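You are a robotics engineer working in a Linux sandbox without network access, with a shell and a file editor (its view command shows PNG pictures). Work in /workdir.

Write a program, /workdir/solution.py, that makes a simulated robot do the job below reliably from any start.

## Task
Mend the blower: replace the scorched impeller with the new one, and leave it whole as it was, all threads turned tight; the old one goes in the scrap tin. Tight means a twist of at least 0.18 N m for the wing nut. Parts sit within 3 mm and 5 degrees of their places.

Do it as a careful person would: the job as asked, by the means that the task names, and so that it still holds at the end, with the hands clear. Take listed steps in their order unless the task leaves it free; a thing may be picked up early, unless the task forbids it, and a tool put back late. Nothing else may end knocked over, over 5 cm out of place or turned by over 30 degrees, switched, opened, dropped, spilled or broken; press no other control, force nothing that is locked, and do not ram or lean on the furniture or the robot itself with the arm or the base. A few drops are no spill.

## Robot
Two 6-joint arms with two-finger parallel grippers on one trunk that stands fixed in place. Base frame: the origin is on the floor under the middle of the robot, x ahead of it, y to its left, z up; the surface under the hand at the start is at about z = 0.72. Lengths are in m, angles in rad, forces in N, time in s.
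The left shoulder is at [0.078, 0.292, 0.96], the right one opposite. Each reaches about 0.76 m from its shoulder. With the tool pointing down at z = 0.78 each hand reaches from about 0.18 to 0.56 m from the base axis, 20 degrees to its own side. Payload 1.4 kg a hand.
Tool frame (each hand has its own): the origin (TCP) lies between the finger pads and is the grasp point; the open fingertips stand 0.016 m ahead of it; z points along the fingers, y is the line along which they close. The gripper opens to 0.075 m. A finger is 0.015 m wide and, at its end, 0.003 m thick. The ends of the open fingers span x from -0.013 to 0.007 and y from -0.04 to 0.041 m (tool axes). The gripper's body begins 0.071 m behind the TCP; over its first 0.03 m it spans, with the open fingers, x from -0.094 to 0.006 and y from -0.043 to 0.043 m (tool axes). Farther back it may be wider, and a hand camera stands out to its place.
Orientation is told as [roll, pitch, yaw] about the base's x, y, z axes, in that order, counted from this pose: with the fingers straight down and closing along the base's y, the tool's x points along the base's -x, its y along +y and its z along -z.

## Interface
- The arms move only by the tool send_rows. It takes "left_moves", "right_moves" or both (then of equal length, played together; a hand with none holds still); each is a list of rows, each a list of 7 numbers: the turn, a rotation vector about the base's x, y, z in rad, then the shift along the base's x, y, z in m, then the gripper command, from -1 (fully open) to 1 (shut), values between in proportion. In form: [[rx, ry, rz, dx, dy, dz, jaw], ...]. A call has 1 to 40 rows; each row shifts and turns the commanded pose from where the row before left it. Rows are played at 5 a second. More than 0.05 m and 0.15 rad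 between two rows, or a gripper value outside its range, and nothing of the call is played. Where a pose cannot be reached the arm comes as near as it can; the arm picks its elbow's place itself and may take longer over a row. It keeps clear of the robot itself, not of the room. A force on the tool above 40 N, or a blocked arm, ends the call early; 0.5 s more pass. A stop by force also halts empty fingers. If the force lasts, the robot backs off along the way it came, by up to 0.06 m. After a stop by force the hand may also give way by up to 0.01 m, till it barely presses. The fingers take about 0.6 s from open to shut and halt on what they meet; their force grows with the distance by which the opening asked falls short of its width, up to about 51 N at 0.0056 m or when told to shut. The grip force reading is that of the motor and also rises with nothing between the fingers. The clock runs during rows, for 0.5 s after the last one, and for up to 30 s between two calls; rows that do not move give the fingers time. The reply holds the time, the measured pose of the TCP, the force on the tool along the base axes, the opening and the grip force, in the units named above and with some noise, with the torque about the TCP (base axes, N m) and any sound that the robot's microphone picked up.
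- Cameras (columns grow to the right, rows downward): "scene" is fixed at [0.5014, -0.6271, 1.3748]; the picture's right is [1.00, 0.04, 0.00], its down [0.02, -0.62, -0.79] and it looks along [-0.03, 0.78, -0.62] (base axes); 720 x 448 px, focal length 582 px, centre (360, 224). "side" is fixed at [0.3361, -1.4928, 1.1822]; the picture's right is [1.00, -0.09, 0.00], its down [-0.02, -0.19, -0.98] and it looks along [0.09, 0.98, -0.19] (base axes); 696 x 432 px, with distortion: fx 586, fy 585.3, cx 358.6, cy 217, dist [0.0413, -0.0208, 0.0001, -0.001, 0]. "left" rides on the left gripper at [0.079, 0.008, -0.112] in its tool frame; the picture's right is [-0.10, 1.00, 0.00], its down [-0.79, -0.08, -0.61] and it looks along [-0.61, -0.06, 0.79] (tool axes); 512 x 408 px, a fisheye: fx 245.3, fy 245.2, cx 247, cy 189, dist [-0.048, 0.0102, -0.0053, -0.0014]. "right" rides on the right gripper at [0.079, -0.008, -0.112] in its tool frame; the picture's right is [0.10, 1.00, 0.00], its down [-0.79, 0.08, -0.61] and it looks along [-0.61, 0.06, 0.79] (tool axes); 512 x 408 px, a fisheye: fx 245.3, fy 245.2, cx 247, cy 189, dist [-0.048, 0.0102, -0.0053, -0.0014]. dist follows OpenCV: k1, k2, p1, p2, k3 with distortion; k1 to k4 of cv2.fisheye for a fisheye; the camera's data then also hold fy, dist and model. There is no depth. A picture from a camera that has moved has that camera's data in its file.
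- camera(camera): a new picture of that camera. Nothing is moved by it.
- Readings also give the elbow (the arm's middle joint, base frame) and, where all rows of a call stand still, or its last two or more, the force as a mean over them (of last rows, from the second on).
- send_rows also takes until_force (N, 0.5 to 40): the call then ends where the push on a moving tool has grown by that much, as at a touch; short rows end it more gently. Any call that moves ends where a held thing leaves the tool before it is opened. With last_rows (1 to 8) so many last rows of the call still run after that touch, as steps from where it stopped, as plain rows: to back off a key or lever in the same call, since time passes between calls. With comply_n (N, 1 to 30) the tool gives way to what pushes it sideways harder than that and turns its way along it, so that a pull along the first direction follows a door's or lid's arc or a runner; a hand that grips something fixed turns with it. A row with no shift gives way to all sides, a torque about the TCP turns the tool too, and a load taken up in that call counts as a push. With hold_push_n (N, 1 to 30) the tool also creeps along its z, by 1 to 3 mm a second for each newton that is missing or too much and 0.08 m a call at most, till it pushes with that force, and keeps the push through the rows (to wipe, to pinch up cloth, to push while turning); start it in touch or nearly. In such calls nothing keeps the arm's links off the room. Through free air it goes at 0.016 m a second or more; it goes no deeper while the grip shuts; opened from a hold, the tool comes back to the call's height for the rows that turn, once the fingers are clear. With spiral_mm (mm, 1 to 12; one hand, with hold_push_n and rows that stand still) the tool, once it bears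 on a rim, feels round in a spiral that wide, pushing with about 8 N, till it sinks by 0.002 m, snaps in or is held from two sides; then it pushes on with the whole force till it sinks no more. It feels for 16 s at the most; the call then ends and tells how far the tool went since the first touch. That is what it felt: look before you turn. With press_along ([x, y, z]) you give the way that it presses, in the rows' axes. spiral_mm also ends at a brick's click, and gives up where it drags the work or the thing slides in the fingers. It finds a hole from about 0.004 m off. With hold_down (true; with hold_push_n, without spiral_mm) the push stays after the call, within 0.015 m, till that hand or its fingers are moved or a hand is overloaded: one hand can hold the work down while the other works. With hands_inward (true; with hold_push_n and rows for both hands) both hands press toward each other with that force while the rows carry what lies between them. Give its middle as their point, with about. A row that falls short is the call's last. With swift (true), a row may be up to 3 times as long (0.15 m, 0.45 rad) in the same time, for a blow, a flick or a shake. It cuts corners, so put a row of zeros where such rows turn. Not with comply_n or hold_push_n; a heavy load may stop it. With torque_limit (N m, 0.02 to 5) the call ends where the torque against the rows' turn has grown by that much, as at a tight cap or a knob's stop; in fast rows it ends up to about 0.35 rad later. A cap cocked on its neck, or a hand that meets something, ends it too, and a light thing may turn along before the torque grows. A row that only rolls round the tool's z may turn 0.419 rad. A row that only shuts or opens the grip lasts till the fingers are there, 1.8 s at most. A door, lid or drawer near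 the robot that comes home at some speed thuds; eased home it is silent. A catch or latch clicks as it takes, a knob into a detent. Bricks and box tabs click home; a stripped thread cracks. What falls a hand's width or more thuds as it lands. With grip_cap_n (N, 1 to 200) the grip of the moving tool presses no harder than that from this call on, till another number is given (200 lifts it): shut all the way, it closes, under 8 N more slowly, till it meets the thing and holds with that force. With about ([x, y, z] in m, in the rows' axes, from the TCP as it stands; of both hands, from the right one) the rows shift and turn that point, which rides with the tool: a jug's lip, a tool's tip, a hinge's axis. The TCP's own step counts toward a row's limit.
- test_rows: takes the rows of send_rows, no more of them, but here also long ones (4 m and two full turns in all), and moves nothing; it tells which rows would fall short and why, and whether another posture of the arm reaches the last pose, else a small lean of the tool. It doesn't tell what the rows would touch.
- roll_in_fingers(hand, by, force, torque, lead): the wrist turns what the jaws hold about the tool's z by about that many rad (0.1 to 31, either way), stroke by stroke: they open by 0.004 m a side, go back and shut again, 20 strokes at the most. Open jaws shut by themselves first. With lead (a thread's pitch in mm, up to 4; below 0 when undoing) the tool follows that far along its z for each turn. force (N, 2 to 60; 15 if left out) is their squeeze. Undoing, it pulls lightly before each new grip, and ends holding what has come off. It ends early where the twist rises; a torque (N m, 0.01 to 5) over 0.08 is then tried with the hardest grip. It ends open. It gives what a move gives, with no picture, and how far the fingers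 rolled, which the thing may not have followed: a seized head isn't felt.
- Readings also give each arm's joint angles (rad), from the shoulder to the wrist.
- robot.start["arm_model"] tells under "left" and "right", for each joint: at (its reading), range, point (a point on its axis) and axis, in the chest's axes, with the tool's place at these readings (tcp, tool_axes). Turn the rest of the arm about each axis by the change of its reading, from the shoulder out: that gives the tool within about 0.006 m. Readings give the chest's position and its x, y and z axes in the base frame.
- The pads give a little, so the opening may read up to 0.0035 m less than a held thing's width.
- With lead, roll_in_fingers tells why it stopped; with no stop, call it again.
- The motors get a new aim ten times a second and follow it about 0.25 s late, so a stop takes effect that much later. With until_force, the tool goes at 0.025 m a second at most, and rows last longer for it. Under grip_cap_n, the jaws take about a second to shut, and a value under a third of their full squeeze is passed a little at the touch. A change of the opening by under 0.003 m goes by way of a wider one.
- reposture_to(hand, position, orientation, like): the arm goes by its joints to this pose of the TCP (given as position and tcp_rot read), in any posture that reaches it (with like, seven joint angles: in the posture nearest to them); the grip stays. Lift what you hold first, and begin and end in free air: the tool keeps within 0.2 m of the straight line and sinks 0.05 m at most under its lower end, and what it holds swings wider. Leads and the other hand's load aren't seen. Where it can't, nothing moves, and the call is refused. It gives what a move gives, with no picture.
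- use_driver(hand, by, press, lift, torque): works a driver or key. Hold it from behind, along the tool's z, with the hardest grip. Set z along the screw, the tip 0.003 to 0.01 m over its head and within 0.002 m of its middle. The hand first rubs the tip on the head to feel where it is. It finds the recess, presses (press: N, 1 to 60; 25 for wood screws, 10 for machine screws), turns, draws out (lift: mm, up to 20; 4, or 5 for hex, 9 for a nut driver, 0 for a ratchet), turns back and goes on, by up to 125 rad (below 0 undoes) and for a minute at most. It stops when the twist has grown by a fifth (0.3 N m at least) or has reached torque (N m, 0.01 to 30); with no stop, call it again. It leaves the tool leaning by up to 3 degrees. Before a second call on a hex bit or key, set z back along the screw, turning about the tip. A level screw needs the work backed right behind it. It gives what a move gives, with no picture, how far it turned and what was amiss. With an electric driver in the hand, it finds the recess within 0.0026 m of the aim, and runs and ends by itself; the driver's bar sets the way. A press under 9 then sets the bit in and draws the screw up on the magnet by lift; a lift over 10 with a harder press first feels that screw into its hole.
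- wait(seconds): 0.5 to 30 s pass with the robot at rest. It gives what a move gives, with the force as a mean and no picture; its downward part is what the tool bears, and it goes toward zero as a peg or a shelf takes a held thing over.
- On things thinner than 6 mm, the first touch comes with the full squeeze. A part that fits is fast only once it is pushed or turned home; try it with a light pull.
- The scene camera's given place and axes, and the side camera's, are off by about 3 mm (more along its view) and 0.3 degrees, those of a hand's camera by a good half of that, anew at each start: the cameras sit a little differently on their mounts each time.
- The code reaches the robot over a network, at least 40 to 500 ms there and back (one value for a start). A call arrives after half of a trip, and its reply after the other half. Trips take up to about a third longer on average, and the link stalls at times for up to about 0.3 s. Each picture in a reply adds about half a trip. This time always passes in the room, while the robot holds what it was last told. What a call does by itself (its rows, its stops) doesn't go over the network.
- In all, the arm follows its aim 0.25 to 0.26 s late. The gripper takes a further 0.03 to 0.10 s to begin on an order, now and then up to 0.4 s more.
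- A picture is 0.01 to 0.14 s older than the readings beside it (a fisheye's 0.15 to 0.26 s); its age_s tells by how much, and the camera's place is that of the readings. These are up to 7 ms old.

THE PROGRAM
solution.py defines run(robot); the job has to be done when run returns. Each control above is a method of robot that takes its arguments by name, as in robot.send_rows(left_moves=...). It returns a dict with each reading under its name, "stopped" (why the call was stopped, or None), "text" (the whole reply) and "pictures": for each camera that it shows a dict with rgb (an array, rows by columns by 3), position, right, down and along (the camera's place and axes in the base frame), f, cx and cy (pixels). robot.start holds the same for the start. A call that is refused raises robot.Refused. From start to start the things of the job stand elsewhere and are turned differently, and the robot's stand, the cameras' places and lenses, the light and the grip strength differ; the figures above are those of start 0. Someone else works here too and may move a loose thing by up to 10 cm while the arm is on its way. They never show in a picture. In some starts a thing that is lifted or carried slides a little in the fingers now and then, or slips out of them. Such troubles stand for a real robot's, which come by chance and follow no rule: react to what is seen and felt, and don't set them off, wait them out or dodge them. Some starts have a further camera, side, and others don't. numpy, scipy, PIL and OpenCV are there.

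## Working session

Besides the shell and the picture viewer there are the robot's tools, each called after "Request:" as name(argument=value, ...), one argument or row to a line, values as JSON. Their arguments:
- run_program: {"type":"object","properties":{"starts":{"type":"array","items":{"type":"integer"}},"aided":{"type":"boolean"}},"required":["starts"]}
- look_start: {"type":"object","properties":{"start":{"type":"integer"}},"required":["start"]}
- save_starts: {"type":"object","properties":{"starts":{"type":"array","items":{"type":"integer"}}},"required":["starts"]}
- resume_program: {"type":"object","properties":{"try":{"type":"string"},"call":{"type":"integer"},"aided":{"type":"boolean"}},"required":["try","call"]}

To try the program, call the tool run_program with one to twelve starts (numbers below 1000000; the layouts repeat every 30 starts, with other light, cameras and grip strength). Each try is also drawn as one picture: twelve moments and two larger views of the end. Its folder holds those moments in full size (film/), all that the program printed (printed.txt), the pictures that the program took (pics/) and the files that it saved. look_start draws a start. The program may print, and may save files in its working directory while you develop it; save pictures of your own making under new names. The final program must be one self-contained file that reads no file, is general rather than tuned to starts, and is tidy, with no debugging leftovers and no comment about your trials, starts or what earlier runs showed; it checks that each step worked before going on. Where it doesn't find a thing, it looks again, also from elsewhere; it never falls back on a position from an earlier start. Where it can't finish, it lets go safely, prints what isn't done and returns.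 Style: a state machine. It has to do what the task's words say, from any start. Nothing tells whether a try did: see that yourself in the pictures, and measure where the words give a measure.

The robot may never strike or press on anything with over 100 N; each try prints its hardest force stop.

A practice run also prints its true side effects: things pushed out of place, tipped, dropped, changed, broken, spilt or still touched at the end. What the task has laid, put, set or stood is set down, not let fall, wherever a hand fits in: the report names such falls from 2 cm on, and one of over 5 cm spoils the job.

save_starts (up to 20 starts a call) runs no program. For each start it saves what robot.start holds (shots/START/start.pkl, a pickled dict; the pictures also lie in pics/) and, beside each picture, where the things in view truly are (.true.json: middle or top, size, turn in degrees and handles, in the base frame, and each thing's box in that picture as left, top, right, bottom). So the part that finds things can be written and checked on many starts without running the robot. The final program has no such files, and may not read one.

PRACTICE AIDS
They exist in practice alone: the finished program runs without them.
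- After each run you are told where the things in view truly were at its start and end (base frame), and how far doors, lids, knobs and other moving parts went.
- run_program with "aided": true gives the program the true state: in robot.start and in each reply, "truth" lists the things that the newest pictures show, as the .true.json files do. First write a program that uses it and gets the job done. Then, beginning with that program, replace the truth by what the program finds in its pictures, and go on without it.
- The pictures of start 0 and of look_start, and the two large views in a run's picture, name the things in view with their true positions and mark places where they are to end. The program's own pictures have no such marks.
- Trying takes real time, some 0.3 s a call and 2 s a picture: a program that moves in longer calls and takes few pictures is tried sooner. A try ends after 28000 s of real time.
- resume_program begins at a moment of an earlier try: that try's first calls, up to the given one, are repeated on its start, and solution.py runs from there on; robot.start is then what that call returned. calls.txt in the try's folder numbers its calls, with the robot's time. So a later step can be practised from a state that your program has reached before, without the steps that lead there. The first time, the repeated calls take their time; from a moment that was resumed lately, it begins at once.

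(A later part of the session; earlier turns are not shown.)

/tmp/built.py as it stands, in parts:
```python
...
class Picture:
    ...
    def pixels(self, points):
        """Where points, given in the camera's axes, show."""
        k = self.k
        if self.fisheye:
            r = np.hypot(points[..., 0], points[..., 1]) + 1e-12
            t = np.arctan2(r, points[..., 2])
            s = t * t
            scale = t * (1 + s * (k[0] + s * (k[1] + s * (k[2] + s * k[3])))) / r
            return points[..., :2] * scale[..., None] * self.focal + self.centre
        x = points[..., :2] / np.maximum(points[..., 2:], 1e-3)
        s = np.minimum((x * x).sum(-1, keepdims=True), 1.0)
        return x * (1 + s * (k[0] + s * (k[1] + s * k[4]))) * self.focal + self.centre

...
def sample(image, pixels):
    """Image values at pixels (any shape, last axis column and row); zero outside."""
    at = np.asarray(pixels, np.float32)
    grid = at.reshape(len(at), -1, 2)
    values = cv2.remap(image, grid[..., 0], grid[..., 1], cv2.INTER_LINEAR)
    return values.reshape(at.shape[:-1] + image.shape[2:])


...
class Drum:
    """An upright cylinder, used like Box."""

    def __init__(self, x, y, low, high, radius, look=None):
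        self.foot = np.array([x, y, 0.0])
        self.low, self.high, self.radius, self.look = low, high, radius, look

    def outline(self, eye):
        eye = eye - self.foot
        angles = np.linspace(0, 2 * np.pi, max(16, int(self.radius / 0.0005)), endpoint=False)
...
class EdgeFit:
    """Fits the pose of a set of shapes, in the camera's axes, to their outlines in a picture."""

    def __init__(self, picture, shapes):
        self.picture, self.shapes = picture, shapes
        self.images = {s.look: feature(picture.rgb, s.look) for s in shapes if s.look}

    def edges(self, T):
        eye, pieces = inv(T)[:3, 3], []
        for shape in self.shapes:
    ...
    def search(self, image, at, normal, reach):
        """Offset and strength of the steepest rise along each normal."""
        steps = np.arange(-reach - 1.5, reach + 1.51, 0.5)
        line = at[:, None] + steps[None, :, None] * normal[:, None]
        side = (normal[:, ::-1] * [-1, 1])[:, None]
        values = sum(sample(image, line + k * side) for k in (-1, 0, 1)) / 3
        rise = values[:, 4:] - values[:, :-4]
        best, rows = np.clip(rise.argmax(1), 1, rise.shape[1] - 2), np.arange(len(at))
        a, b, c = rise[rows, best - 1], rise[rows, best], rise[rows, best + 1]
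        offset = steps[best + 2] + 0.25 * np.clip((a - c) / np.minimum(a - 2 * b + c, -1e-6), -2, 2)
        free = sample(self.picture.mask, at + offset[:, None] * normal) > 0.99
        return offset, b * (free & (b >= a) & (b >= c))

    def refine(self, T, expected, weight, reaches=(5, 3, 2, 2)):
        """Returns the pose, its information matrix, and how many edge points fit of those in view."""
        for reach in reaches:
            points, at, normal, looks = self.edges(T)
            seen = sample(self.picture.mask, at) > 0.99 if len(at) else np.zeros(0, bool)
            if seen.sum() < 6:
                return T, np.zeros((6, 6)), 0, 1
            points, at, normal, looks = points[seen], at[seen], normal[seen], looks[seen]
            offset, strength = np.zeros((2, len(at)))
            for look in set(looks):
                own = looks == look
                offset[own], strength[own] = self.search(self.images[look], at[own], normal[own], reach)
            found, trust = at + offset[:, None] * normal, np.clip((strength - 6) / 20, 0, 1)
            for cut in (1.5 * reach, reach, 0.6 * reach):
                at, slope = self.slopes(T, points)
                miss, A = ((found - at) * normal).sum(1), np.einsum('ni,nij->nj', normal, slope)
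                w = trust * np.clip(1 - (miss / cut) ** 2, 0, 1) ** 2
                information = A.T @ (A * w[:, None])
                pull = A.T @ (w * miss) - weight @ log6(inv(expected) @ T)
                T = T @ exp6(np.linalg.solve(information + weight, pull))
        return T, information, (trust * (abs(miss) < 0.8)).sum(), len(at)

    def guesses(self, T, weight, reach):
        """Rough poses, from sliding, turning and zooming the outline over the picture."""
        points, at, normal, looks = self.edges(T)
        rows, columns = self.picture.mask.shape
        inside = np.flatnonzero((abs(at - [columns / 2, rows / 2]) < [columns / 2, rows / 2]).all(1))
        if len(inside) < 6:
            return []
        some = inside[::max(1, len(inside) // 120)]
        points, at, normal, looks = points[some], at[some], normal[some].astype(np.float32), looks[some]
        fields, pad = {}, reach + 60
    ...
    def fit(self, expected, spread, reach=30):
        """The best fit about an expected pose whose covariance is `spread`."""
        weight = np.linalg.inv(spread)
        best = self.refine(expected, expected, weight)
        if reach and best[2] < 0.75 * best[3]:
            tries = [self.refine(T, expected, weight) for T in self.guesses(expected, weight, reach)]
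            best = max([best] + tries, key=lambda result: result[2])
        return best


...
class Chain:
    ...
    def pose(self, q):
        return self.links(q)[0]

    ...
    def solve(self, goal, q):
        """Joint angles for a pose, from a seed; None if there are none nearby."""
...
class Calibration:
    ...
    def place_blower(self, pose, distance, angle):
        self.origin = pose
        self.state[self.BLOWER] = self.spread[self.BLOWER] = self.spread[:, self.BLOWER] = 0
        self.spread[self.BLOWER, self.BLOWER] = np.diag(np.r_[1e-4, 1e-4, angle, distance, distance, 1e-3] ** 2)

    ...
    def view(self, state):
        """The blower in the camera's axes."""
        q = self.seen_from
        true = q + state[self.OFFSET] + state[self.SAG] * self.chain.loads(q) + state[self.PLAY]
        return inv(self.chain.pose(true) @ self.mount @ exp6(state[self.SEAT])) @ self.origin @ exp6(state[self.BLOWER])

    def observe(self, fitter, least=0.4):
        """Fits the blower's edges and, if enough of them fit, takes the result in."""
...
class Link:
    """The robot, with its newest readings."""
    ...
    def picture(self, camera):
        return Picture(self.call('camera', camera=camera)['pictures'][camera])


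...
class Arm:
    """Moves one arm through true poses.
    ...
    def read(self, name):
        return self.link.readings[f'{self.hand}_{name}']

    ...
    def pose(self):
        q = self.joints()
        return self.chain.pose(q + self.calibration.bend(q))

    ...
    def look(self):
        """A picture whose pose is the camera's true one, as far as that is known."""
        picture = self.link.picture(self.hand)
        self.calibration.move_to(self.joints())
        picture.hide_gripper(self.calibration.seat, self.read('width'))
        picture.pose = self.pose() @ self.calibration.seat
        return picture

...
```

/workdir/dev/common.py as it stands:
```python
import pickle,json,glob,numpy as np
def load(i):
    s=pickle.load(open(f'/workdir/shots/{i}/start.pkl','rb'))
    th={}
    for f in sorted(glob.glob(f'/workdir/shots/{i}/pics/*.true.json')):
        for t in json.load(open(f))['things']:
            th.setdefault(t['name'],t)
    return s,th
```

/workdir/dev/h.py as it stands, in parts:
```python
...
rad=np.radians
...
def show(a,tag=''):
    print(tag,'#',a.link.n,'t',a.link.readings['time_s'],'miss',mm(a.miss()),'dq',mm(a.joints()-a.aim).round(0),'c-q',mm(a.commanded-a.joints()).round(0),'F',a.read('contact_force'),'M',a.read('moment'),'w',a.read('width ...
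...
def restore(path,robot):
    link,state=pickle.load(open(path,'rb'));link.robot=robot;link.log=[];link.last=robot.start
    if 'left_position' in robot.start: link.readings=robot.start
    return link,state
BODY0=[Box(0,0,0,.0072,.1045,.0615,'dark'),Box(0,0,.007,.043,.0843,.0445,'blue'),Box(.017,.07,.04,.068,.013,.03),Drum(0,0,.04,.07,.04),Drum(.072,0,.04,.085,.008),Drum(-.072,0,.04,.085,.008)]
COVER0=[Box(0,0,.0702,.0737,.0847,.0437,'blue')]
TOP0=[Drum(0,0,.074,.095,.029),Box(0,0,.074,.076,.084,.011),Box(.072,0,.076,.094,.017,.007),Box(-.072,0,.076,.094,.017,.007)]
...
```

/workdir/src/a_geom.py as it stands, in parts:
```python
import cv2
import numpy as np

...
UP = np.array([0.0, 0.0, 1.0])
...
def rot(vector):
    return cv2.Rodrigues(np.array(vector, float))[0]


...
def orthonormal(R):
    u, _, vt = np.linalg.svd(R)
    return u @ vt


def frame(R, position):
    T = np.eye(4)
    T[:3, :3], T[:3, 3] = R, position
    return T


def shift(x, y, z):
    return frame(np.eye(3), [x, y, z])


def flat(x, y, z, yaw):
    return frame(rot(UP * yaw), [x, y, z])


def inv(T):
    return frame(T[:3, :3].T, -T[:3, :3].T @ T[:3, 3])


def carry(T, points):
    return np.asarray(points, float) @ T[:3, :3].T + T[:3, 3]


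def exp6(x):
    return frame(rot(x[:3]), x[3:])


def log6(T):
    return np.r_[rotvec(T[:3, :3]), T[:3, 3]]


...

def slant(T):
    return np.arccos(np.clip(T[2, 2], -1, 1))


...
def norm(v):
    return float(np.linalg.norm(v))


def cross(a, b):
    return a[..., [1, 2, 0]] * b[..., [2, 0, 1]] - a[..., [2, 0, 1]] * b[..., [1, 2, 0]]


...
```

View /tmp/a.png

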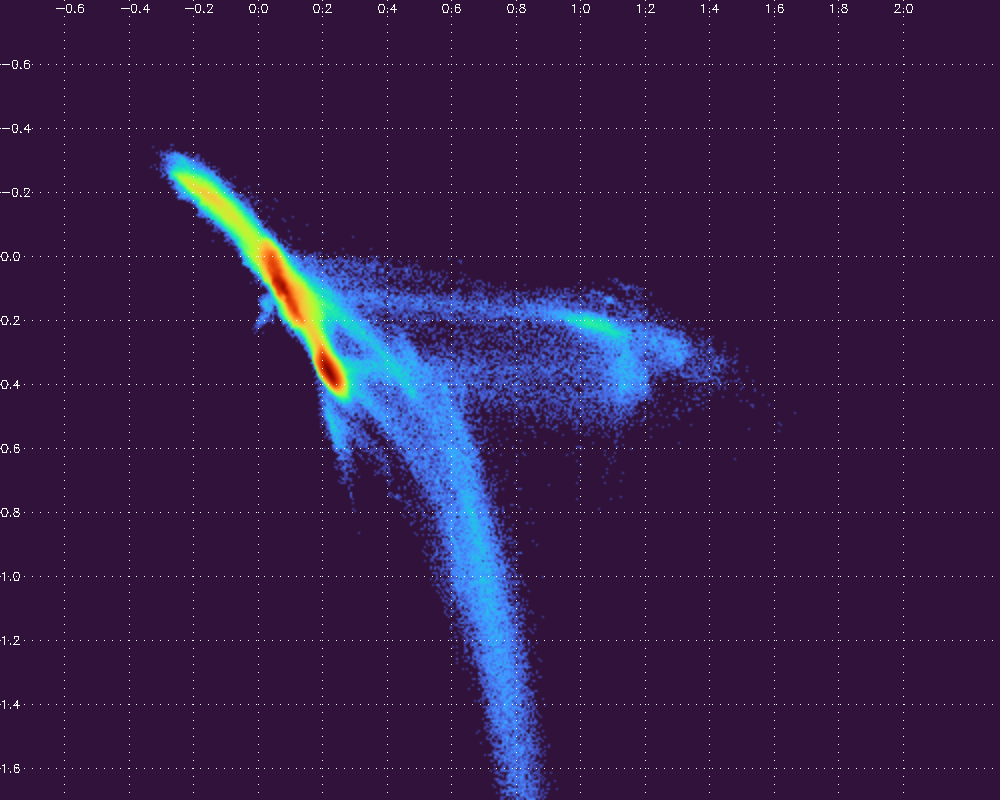

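```bash
cd /workdir; cp -r src dev/src_v1; cat > src/b_vision.py <<'E'


# ---------------------------------------------------------------- pictures

WOOD = np.array([190, 152, 105], np.float32)
FINGER = np.array([[6, 0, 17], [6, 3, 17], [-3, 0, 17], [-14, 0, 2], [6, 7, -8],
                   [6, 27, -55], [6, 28, -72], [-53, 0, -50], [6, 0, -72]]) / 1000


def disc(radius):
    return cv2.getStructuringElement(cv2.MORPH_ELLIPSE, (2 * radius + 1,) * 2)


def sample(image, pixels):
    """Image values at pixels (any shape, last axis column and row); zero outside."""
    at = np.asarray(pixels, np.float32)
    grid = at.reshape(len(at), -1, 2)
    values = cv2.remap(image, grid[..., 0], grid[..., 1], cv2.INTER_LINEAR)
    return values.reshape(at.shape[:-1] + image.shape[2:])


def ramp(values, low, high):
    return np.clip((values - low) / (high - low), 0, 1)


def hues(rgb):
    """Red over green and green over blue, as logarithms; shade leaves them much the same."""
    logs = np.log(rgb + 2)
    return logs[..., 0] - logs[..., 1], logs[..., 1] - logs[..., 2]


def colour_gains(rgb):
    """Gains that give the table top, the commonest warm colour, its usual look."""
    red, yellow = hues(cv2.blur(rgb, (5, 5)))
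    lit = rgb[..., 0] > 60
    wood = lit & (red + yellow > 0.35) & (red + yellow < 1.1) & (yellow > 0.22) & (red < 0.55)
    if wood.mean() < 0.03:
        return np.ones(3, np.float32)
    for _ in range(4):
        wood = lit & (np.hypot(red - np.median(red[wood]), yellow - np.median(yellow[wood])) < 0.09)
    return WOOD / np.median(rgb[wood], 0)


def share(rgb, colour):
    """How much each pixel has of a named colour, from 0 to 1."""
    (red, yellow), light = hues(rgb), rgb.mean(-1)
    warmth = red + yellow
    return {
        'wood': lambda: ramp(warmth, 0.36, 0.46) * ramp(red, 0.42, 0.34) * ramp(light, 40, 60),
        'grey': lambda: ramp(warmth, 0.54, 0.26) * ramp(warmth, -0.15, 0),
        'blue': lambda: ramp(warmth, -0.02, -0.2),
        'blue or black': lambda: ramp(warmth, 0.4, 0.25) * np.maximum(ramp(warmth, 0, -0.15), ramp(light, 100, 75)),
        'orange': lambda: ramp(red, 0.35, 0.5) * ramp(yellow - 0.6 * red, 0, 0.1) * ramp(rgb[..., 0], 55, 80),
        'red': lambda: ramp(red, 0.6, 0.8) * ramp(yellow - 0.6 * red, 0, -0.1),
        'brown': lambda: ramp(warmth, 0.2, 0.35) * ramp(red, 0.85, 0.7) * ramp(rgb[..., 0], 115, 85),
    }[colour]()


def contrast(rgb, colour):
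    """An image that rises outward across the outline of a thing of that colour."""
    red, green, blue, light = rgb[..., 0], rgb[..., 1], rgb[..., 2], rgb.mean(2)
    return {
        'dark': lambda: light,
        'light': lambda: -light,
        'blue': lambda: red - blue,
        'grey': lambda: abs(red - blue - 0.12 * light),
        'orange': lambda: 1.5 * green - red,
        'any': lambda: rgb,
    }[colour]()


class Picture:
    """A picture of a hand's fisheye camera; `mask` marks the pixels that show the room."""

    def __init__(self, data, gains=1):
        axes = np.array([data['right'], data['down'], data['along']], float).T
        self.pose = frame(orthonormal(axes), data['position'])
        self.focal = np.array([data['f'], data.get('fy', data['f'])])
        self.centre = np.array([data['cx'], data['cy']]) - 0.5
        self.k = np.array(data['dist'], float)
        self.rgb = np.asarray(data['rgb'], np.float32)[..., :3] * gains
        v, u = np.indices(self.rgb.shape[:2])
        self.mask = np.float32(np.hypot(u - self.centre[0], v - self.centre[1]) < 245)
        self.mask[:3] = self.mask[-3:] = self.mask[:, :3] = self.mask[:, -3:] = 0

    def pixels(self, points):
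        """Where points, given in the camera's axes, show."""
        r = np.hypot(points[..., 0], points[..., 1]) + 1e-12
        t = np.minimum(np.arctan2(r, points[..., 2]), 1.4)
        k, s = self.k, t * t
        scale = t * (1 + s * (k[0] + s * (k[1] + s * (k[2] + s * k[3])))) / r
        return points[..., :2] * scale[..., None] * self.focal + self.centre

    def from_above(self, grid):
        """The colours at a grid of points in the base frame, and which of them are in view."""
        at = self.pixels(carry(inv(self.pose), grid))
        return sample(self.rgb, at), sample(self.mask, at) > 0.99

    def hide(self, corners):
        """Masks a convex body, given by points in the camera's axes."""
        corners = corners[::max(1, len(corners) // 16)]
        between = np.vstack([(s * corners[:, None] + (1 - s) * corners).reshape(-1, 3) for s in (0.25, 0.5)])
        outline = cv2.convexHull(np.round(self.pixels(between)).astype(np.int32))
        cv2.fillConvexPoly(self.mask, outline, 0)
        cv2.polylines(self.mask, [outline], True, 0, 5)

    def hide_gripper(self, mount, width):
        for side in (-1, 1):
            finger = carry(inv(mount), FINGER * [1, side, 1] + [0, side * width / 2, 0])
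            self.hide(finger[:5])
            self.hide(finger[3:])
        rail = self.pixels(carry(inv(mount), [[0.006, y, -0.061] for y in np.linspace(-0.08, 0.08, 17)]))
        body = np.vstack([rail, [[rail[-1, 0], 999], [rail[0, 0], 999]]])
        cv2.fillPoly(self.mask, [np.round(body).astype(np.int32)], 0)


# ---------------------------------------------------------------- shapes

class Box:
    """An upright box, turned about the origin; one without a colour only hides other shapes."""

    def __init__(self, x, y, low, high, half_x, half_y, colour=None, turn=0.0):
        self.pose = flat(0, 0, 0, turn) @ shift(x, y, (low + high) / 2)
        self.half = np.array([half_x, half_y, (high - low) / 2])
        self.colour = colour
        self.corners = carry(self.pose, np.array(list(product((-1, 1), repeat=3))) * self.half)

    def outline(self, eye):
        """Points on the silhouette, with its direction there and the way out of the shape."""
        eye, axes, pieces = carry(inv(self.pose), eye), self.pose[:3, :3].T, []
        for a, b, c in ((0, 1, 2), (1, 2, 0), (2, 0, 1)):
            count = int(round(self.half[a] / 0.0015))
            along = ((np.arange(count) + 0.5) / max(count, 1) * 2 - 1)[:, None] * self.half[a] * axes[a]
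            for sb, sc in product((-1, 1), repeat=2):
                if count > 2 and (sb * eye[b] > self.half[b]) != (sc * eye[c] > self.half[c]):
                    middle = self.pose[:3, 3] + sb * self.half[b] * axes[b] + sc * self.half[c] * axes[c]
                    pieces.append(np.broadcast_arrays(middle + along, axes[a], sb * axes[b] + sc * axes[c]))
        return [np.vstack(part) for part in zip(*pieces)]

    def hides(self, eye, points, grow):
        eye, points = carry(inv(self.pose), eye), carry(inv(self.pose), points)
        ray = np.where(abs(points - eye) < 1e-9, 1e-9, points - eye)
        a, b = (-self.half - grow - eye) / ray, (self.half + grow - eye) / ray
        enter, leave = np.minimum(a, b).max(1), np.maximum(a, b).min(1)
        return (enter < leave) & (enter < 1) & (leave > 0)


def circle(radius, spacing=0.003):
    angles = np.linspace(0, 2 * np.pi, max(16, int(2 * np.pi * radius / spacing)), endpoint=False)
    return np.c_[np.cos(angles), np.sin(angles), 0 * angles]


class Drum:
    """An upright cylinder, used like Box."""

    def __init__(self, x, y, low, high, radius, colour=None):
        self.foot = np.array([x, y, 0.0])
        self.low, self.high, self.radius, self.colour = low, high, radius, colour
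        self.corners = np.vstack([self.foot + circle(0) * radius + z * UP for z in (low, high)])

    def outline(self, eye):
        eye, out = eye - self.foot, circle(self.radius)
        near = (out @ eye > self.radius)[:, None]
        pieces = [[self.foot + out * self.radius + np.where(near, self.low, self.high) * UP,
                   cross(UP, out), out + np.where(near, -1, 1) * UP]]
        distance = norm(eye[:2])
        heights = np.arange(self.low + 0.0015, self.high, 0.003)[:, None]
        for side in (-1, 1) if distance > self.radius else ():
            out = towards(np.arctan2(eye[1], eye[0]) + side * np.arccos(self.radius / distance))
            pieces.append(np.broadcast_arrays(self.foot + out * self.radius + heights * UP, UP, out))
        return [np.vstack(part) for part in zip(*pieces)]

    def hides(self, eye, points, grow):
        ray, eye = points - eye, eye - self.foot
        a = (ray[:, :2] ** 2).sum(1) + 1e-12
        b = ray[:, :2] @ eye[:2]
        square = b * b - a * (eye[:2] @ eye[:2] - (self.radius + grow) ** 2)
        root = np.sqrt(np.maximum(square, 0))
        rise = np.where(abs(ray[:, 2]) < 1e-9, 1e-9, ray[:, 2])
        low, high = (self.low - eye[2]) / rise, (self.high + grow - eye[2]) / rise
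        enter = np.maximum((-b - root) / a, np.minimum(low, high))
        leave = np.minimum((-b + root) / a, np.maximum(low, high))
        return (square > 0) & (enter < leave) & (enter < 1) & (leave > 0)


class Rim:
    """A level circle that bounds a top face; a negative radius makes it the edge of a hole."""

    def __init__(self, x, y, z, radius, colour):
        self.middle, self.radius, self.colour = np.array([x, y, z]), radius, colour
        self.corners = self.middle + circle(0) * radius

    def outline(self, eye):
        out = circle(abs(self.radius))
        return self.middle + out * self.radius, cross(UP, out), out

    def hides(self, eye, points, grow):
        return np.zeros(len(points), bool)


# ---------------------------------------------------------------- finding shapes in pictures

def level_grid(middle, reach, cell):
    """A square of points about a middle; rows run along x and columns along y."""
    steps = np.arange(-round(reach / cell), round(reach / cell) + 1) * cell
    return np.asarray(middle) + np.stack(np.broadcast_arrays(steps[:, None], steps, 0.0), -1)


def shadow(bodies, ray, cell, size):
    """The bodies' shadow, cast along a ray on the plane z = 0, in a square of cells about the origin."""
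    image = np.zeros((4 * size, 4 * size), np.uint8)
    for corners in bodies:
        cast = (corners - corners[:, 2:] * ray / ray[2])[:, 1::-1]
        cv2.fillConvexPoly(image, cv2.convexHull(np.round(4 * cast / cell + 2 * size - 0.5).astype(np.int32)), 255)
    return cv2.resize(image, (size, size), interpolation=cv2.INTER_AREA).astype(np.float32) / 255


def matches(picture, bodies, colour, middle, reach, cell, poses):
    """Places within reach of a middle where the bodies' outline holds the colour and its border does not.

    The bodies are tried in each of the poses, which count from the middle.
    Returns (score, pose) pairs, the best first; a perfect match scores 1.
    """
    ray = middle - picture.pose[:3, 3]
    posed = [[carry(pose, corners) for corners in bodies] for pose in poses]
    every = np.vstack(posed[0])
    extent = (np.linalg.norm(every[:, :2], axis=1) + abs(every[:, 2] * norm(ray[:2]) / ray[2])).max()
    border = max(2, int(0.2 * extent / cell))
    half = int(extent / cell) + border + 2
    grid = level_grid(middle, reach + half * cell, cell)
    rgb, seen = picture.from_above(grid)
    shares, seen = np.float32(share(rgb, colour) * seen), np.float32(seen)
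    scores = []
    for shapes in posed:
        inside = shadow(shapes, ray, cell, 2 * half + 1)
        around = cv2.dilate(inside, disc(border + 1)) - cv2.dilate(inside, disc(1))
        means = [cv2.matchTemplate(shares, kernel, cv2.TM_CCORR)
                 / np.maximum(cv2.matchTemplate(seen, kernel, cv2.TM_CCORR), least * kernel.sum())
                 for kernel, least in ((inside, 0.75), (around, 0.3))]
        scores.append(means[0] - means[1])
    best, which, found = np.max(scores, 0), np.argmax(scores, 0), []
    for _ in range(3):
        row, column = np.unravel_index(best.argmax(), best.shape)
        found.append((float(best[row, column]), shift(*grid[row + half, column + half]) @ poses[which[row, column]]))
        cv2.circle(best, (int(column), int(row)), max(3, half // 2), -1, -1)
    return found


class EdgeFit:
    """Fits the pose of a set of shapes, in the camera's axes, to their outlines in a picture."""

    def __init__(self, picture, shapes):
        self.picture, self.shapes = picture, shapes
        self.images = {colour: contrast(picture.rgb, colour) for colour in {s.colour for s in shapes} if colour}

    def edges(self, T):
        """Points on the outlines, with their pixels, outward normals and colours."""
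        eye = inv(T)[:3, 3]
        pieces = [(*s.outline(eye), s) for s in self.shapes if s.colour]
        owners = np.array([p[3] for p in pieces for _ in p[0]])
        colours = np.array([s.colour for s in owners])
        points, along, out = (np.vstack([p[i] for p in pieces]) for i in range(3))
        free = np.ones(len(points), bool)
        for shape in self.shapes:
            alike = colours == shape.colour
            ends = points + (points - eye) * np.where(alike, 2, -0.02)[:, None]
            free &= (owners == shape) | ~shape.hides(eye, ends, 0.0015)
        at, ahead, beside = [self.picture.pixels(carry(T, points + d * 1e-4)) for d in (0, along, out)]
        normal = (ahead - at)[:, ::-1] * [1, -1]
        normal /= np.linalg.norm(normal, axis=1, keepdims=True) + 1e-12
        normal *= np.sign((normal * (beside - at)).sum(1, keepdims=True))
        return points[free], at[free], normal[free], colours[free]

    def slopes(self, T, points):
        at = self.picture.pixels(carry(T, points))
        moved = [self.picture.pixels(carry(T @ exp6(d), points)) for d in np.eye(6) * 1e-5]
        return at, (np.stack(moved, -1) - at[..., None]) / 1e-5

    def search(self, image, at, normal, reach):
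        """Offset and strength of the steepest rise along each normal."""
        steps = np.arange(-reach - 1.5, reach + 1.51, 0.5)
        line = at[:, None] + steps[None, :, None] * normal[:, None]
        side = (normal[:, ::-1] * [-1, 1])[:, None]
        values = sum(sample(image, line + k * side) for k in (-1, 0, 1)) / 3
        rise = values[:, 4:] - values[:, :-4]
        if rise.ndim == 3:
            rise = np.linalg.norm(rise, axis=2)
        best, rows = np.clip(rise.argmax(1), 1, rise.shape[1] - 2), np.arange(len(at))
        a, b, c = rise[rows, best - 1], rise[rows, best], rise[rows, best + 1]
        offset = steps[best + 2] + 0.25 * np.clip((a - c) / np.minimum(a - 2 * b + c, -1e-6), -2, 2)
        free = sample(self.picture.mask, at + offset[:, None] * normal) > 0.99
        return offset, b * (free & (b >= a) & (b >= c))

    def refine(self, T, expected, weight, reaches=(5, 3, 2, 2)):
        """Returns the pose, its information matrix, and how many edge points fit of those in view."""
        for reach in reaches:
            points, at, normal, colours = self.edges(T)
            seen = sample(self.picture.mask, at) > 0.99 if len(at) else np.zeros(0, bool)
            if seen.sum() < 5:
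                return Fit(T, np.zeros((6, 6)), 0, 1)
            points, at, normal, colours = points[seen], at[seen], normal[seen], colours[seen]
            offset, strength = np.zeros((2, len(at)))
            for colour in set(colours):
                own = colours == colour
                offset[own], strength[own] = self.search(self.images[colour], at[own], normal[own], reach)
            found, trust = at + offset[:, None] * normal, ramp(strength, 6, 26)
            for cut in (1.5 * reach, reach, 0.6 * reach):
                at, slope = self.slopes(T, points)
                miss, A = ((found - at) * normal).sum(1), np.einsum('ni,nij->nj', normal, slope)
                w = trust * np.clip(1 - (miss / cut) ** 2, 0, 1) ** 2
                information = A.T @ (A * w[:, None])
                pull = A.T @ (w * miss) - weight @ log6(inv(expected) @ T)
                T = T @ exp6(np.linalg.solve(information + weight, pull))
        return Fit(T, information, (trust * (abs(miss) < 0.8)).sum(), len(at))

    def guesses(self, T, weight, reach, turn):
        """Rough poses, from sliding, turning and zooming the outline over the picture."""
        points, at, normal, colours = self.edges(T)
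        rows, columns = self.picture.mask.shape
        inside = np.flatnonzero((abs(at - [columns / 2, rows / 2]) < [columns / 2, rows / 2]).all(1))
        if len(inside) < 6:
            return []
        some = inside[::max(1, len(inside) // 100)]
        points, at, normal, colours = points[some], at[some], normal[some].astype(np.float32), colours[some]
        fields, pad = {}, reach + 100
        for colour in set(colours):
            image = cv2.GaussianBlur(self.images[colour], (0, 0), 1.5)
            slope = np.dstack([cv2.Sobel(image, -1, 1, 0), cv2.Sobel(image, -1, 0, 1)]) / 8
            slope *= self.picture.mask[..., None] / (np.linalg.norm(slope, axis=2, keepdims=True) + 4)
            fields[colour] = np.pad(slope, ((pad, pad), (pad, pad), (0, 0)))
        middle, found = at.mean(0), []
        for angle, zoom in product(np.arange(-turn, turn + 0.01, 0.025), np.linspace(0.94, 1.06, 5)):
            moved = (at - middle) @ (zoom * rot(UP * angle)[:2, :2]).T + middle
            votes = sum(np.maximum(fields[colour][v - reach:v + reach + 1:2, u - reach:u + reach + 1:2] @ n, 0) ** 3
                        for (u, v), n, colour in zip(np.round(moved).astype(int) + pad, normal, colours))
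            row, column = np.unravel_index(votes.argmax(), votes.shape)
            found.append((votes.max(), moved + [2 * column - reach, 2 * row - reach]))
        poses = []
        for _, moved in sorted(found, key=lambda f: -f[0])[:3]:
            X = T
            for _ in range(4):
                at, slope = self.slopes(X, points)
                A = slope.reshape(-1, 6)
                pull = A.T @ (moved - at).ravel() / len(at) - weight @ log6(inv(T) @ X)
                X = X @ exp6(np.linalg.solve(A.T @ A / len(at) + weight, pull))
            poses.append(X)
        return poses

    def fit(self, expected, spread, reach=30, turn=0.075):
        """The best fit about an expected pose whose covariance is `spread`."""
        weight = np.linalg.inv(spread)
        best = self.refine(expected, expected, weight)
        if reach and best.good < 0.75 * best.seen:
            tries = [self.refine(T, expected, weight) for T in self.guesses(expected, weight, reach, turn)]
            best = max([best] + tries, key=lambda fit: fit.good)
        return best


Fit = namedtuple('Fit', 'pose information good seen')
E
python3 - <<'E'
s=open('/workdir/src/a_geom.py').read()
s=s.replace("import cv2\n","from collections import namedtuple\nfrom itertools import product\n\nimport cv2\n",1)
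s=s.replace("def slant(T):","def towards(angle):\n    return np.array([np.cos(angle), np.sin(angle), 0.0])\n\n\ndef slant(T):")
open('/workdir/src/a_geom.py','w').write(s)
E
cat > dev/rep1.py <<'E'
# replay runs 012..015 (start 8) to get calibrated pictures
from h import *
from common import load
import json
from PIL import Image
s,th=load(8)
class Rb: start=s
link=Link(Rb);a=Arm(link,'left');c=a.calibration;c.place_blower(flat(.339,.0573,.72,rad(-52)),.002,.01)
gains=colour_gains(np.float32(s['pictures']['left']['rgb']))
out=[];n=0
for run in('012','013','014','015'):
    d=f'/workdir/runs/{run}_start8';log=pickle.load(open(d+'/log.pkl','rb'));fs=sorted(f for f in glob.glob(d+'/pics/*_left.png') if '/000_' not in f);k=0
    for name,args,r in log:
        n+=1
        if 'left_position' in r: link.readings=r
        if name!='camera':continue
        f=fs[k];k+=1
        if n>440:break
        data=json.load(open(f[:-3]+'json'));data['rgb']=np.array(Image.open(f))[...,:3]
        link.picture=lambda h:Picture(data,gains)
        p=a.look();S=BODY0+(COVER0+TOP0 if n<100 or n>340 else COVER0 if n>288 or n<125 else [])
        ok=c.observe(EdgeFit(p,S),.4);p.pose=a.pose()@c.seat
        out.append(dict(n=n,f=f,p=p,B=c.blower,ok=ok,tool=a.pose(),seat=c.seat,w=a.read('width'),truth=r.get('truth')));print(n,f[-12:-9],int(ok),end='; ')
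pickle.dump(out,open('/tmp/rep1.pkl','wb'))
E
cd dev; time python3 rep1.py
```

```text
3 004 1; 5 006 1; 7 009 1; 9 011 1; 11 014 1; 19 024 1; 24 033 1; 29 042 1; 39 056 1; 41 058 0; 46 064 1; 49 067 1; 51 070 1; 59 079 1; 64 086 1; 69 093 1; 79 105 1; 81 107 1; 86 113 1; 89 116 1; 91 118 1; 98 126 1; 100 128 1; 102 130 1; 104 132 1; 107 136 0; 111 140 0; 113 142 0; 115 144 1; 117 146 1; 119 149 1; 126 156 1; 128 158 1; 130 160 1; 132 162 1; 135 166 0; 139 170 0; 141 172 0; 143 174 1; 145 176 1; 147 179 1; 149 181 1; 151 183 1; 153 185 1; 159 191 1; 163 195 1; 165 198 1; 167 200 1; 169 201 0; 171 203 0; 173 205 0; 175 207 0; 177 209 0; 179 211 0; 181 213 0; 183 215 0; 185 217 0; 187 220 0; 189 222 0; 191 224 0; 193 226 0; 195 228 0; 197 230 0; 199 232 0; 201 235 0; 203 237 0; 205 239 1; 207 241 0; 209 243 0; 211 245 0; 213 247 0; 215 249 1; 217 251 1; 219 253 1; 221 255 1; 223 258 1; 225 260 1; 227 262 1; 229 264 1; 231 266 1; 233 268 1; 236 270 1; 239 275 0; 241 278 0; 243 280 0; 245 282 0; 247 284 0; 249 286 0; 251 289 0; 253 291 1; 255 293 1; 257 295 1; 259 297 1; 261 299 1; 263 301 1; 265 303 1; 267 305 0; 269 307 0; 271 309 1; 273 311 0; 275 313 0; 277 315 1; 279 318 0; 281 320 0; 283 322 1; 285 324 1; 287 326 1; 290 328 0; 293 331 0; 295 334 0; 297 336 0; 299 338 0; 301 340 0; 303 343 0; 305 345 0; 307 347 1; 309 349 1; 311 351 0; 313 353 1; 315 355 0; 317 357 0; 319 359 1; 321 361 1; 323 363 0; 325 365 1; 327 367 0; 329 369 0; 331 372 1; 333 374 1; 335 376 0; 337 378 1; 339 380 1; 341 382 1; 344 384 0; 346 389 0; 348 391 0; 350 393 0; 352 395 0; 354 397 0; 356 399 0; 358 401 0; 360 403 0; 362 406 1; 364 408 1; 366 410 0; 368 412 1; 370 414 1; 372 416 1; 374 418 1; 376 420 1; 378 422 0; 380 424 1; 382 426 1; 384 428 0; 386 430 1; 388 432 1; 390 434 0; 392 436 1; 395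 438 1; 398 442 1; 401 445 1; 404 448 1; 407 451 1; 410 455 1; 413 458 1; 416 461 1; 419 464 1; 422 468 1; 427 471 0; 438 476 0; 
real	0m26.331s
user	0m23.625s
sys	0m2.271s
```

```bash
cd /workdir; ls; ls src dev runs; wc -l src/*.py; cat src/a_geom.py
```

```text
dev
pics
runs
shots
solution.py
src
start0
dev:
__pycache__
an1.py
an2.py
arm.py
col1.py
common.py
drift.py
drift2.py
fing.py
fr1.py
fr2.py
geo1.py
geo2.py
geo3.py
geo4.py
h.py
kin.py
kp.py
lib.py
mont.py
reach1.py
reach2.py
rep1.py
sh1.py
src_v1
top.py
top2.py
vis.py
z.py

runs:
003_start0
004_start0
005_start0
005_start6
006_start3
006_start6
007_start0
008_start0
009_start0
009_start8
010_start8
011_start8
012_start1
012_start8
013_start8
014_start8
015_start8
016_start8

src:
a_geom.py
b_vision.py
c_arm.py
   86 src/a_geom.py
  359 src/b_vision.py
  294 src/c_arm.py
  739 total
from collections import namedtuple
from itertools import product

import cv2
import numpy as np

cv2.setNumThreads(1)
UP = np.array([0.0, 0.0, 1.0])
TOOL_DOWN = np.diag([-1.0, 1.0, -1.0])


# ---------------------------------------------------------------- rigid motions

def rot(vector):
    return cv2.Rodrigues(np.array(vector, float))[0]


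def rotvec(R):
    sine = np.array([R[2, 1] - R[1, 2], R[0, 2] - R[2, 0], R[1, 0] - R[0, 1]]) / 2
    if np.trace(R) > 2.9999:
        return sine
    return cv2.Rodrigues(np.ascontiguousarray(R))[0].ravel()


def orthonormal(R):
    u, _, vt = np.linalg.svd(R)
    return u @ vt


def frame(R, position):
    T = np.eye(4)
    T[:3, :3], T[:3, 3] = R, position
    return T


def shift(x, y, z):
    return frame(np.eye(3), [x, y, z])


def flat(x, y, z, yaw):
    return frame(rot(UP * yaw), [x, y, z])


def inv(T):
    return frame(T[:3, :3].T, -T[:3, :3].T @ T[:3, 3])


def carry(T, points):
    return np.asarray(points, float) @ T[:3, :3].T + T[:3, 3]


def exp6(x):
    return frame(rot(x[:3]), x[3:])


def log6(T):
    return np.r_[rotvec(T[:3, :3]), T[:3, 3]]


def heading(T):
    return np.arctan2(T[1, 0], T[0, 0])


def towards(angle):
    return np.array([np.cos(angle), np.sin(angle), 0.0])


def slant(T):
    return np.arccos(np.clip(T[2, 2], -1, 1))


def wrap(angle, period=2 * np.pi):
    return (angle + period / 2) % period - period / 2


def norm(v):
    return float(np.linalg.norm(v))


def cross(a, b):
    return a[..., [1, 2, 0]] * b[..., [2, 0, 1]] - a[..., [2, 0, 1]] * b[..., [1, 2, 0]]


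def tool_axes(yaw, lean=0.0):
    """Fingers down, turned by yaw; a positive lean lowers the camera's side."""
    return rot(UP * yaw) @ rot([0, -lean, 0]) @ TOOL_DOWN
```

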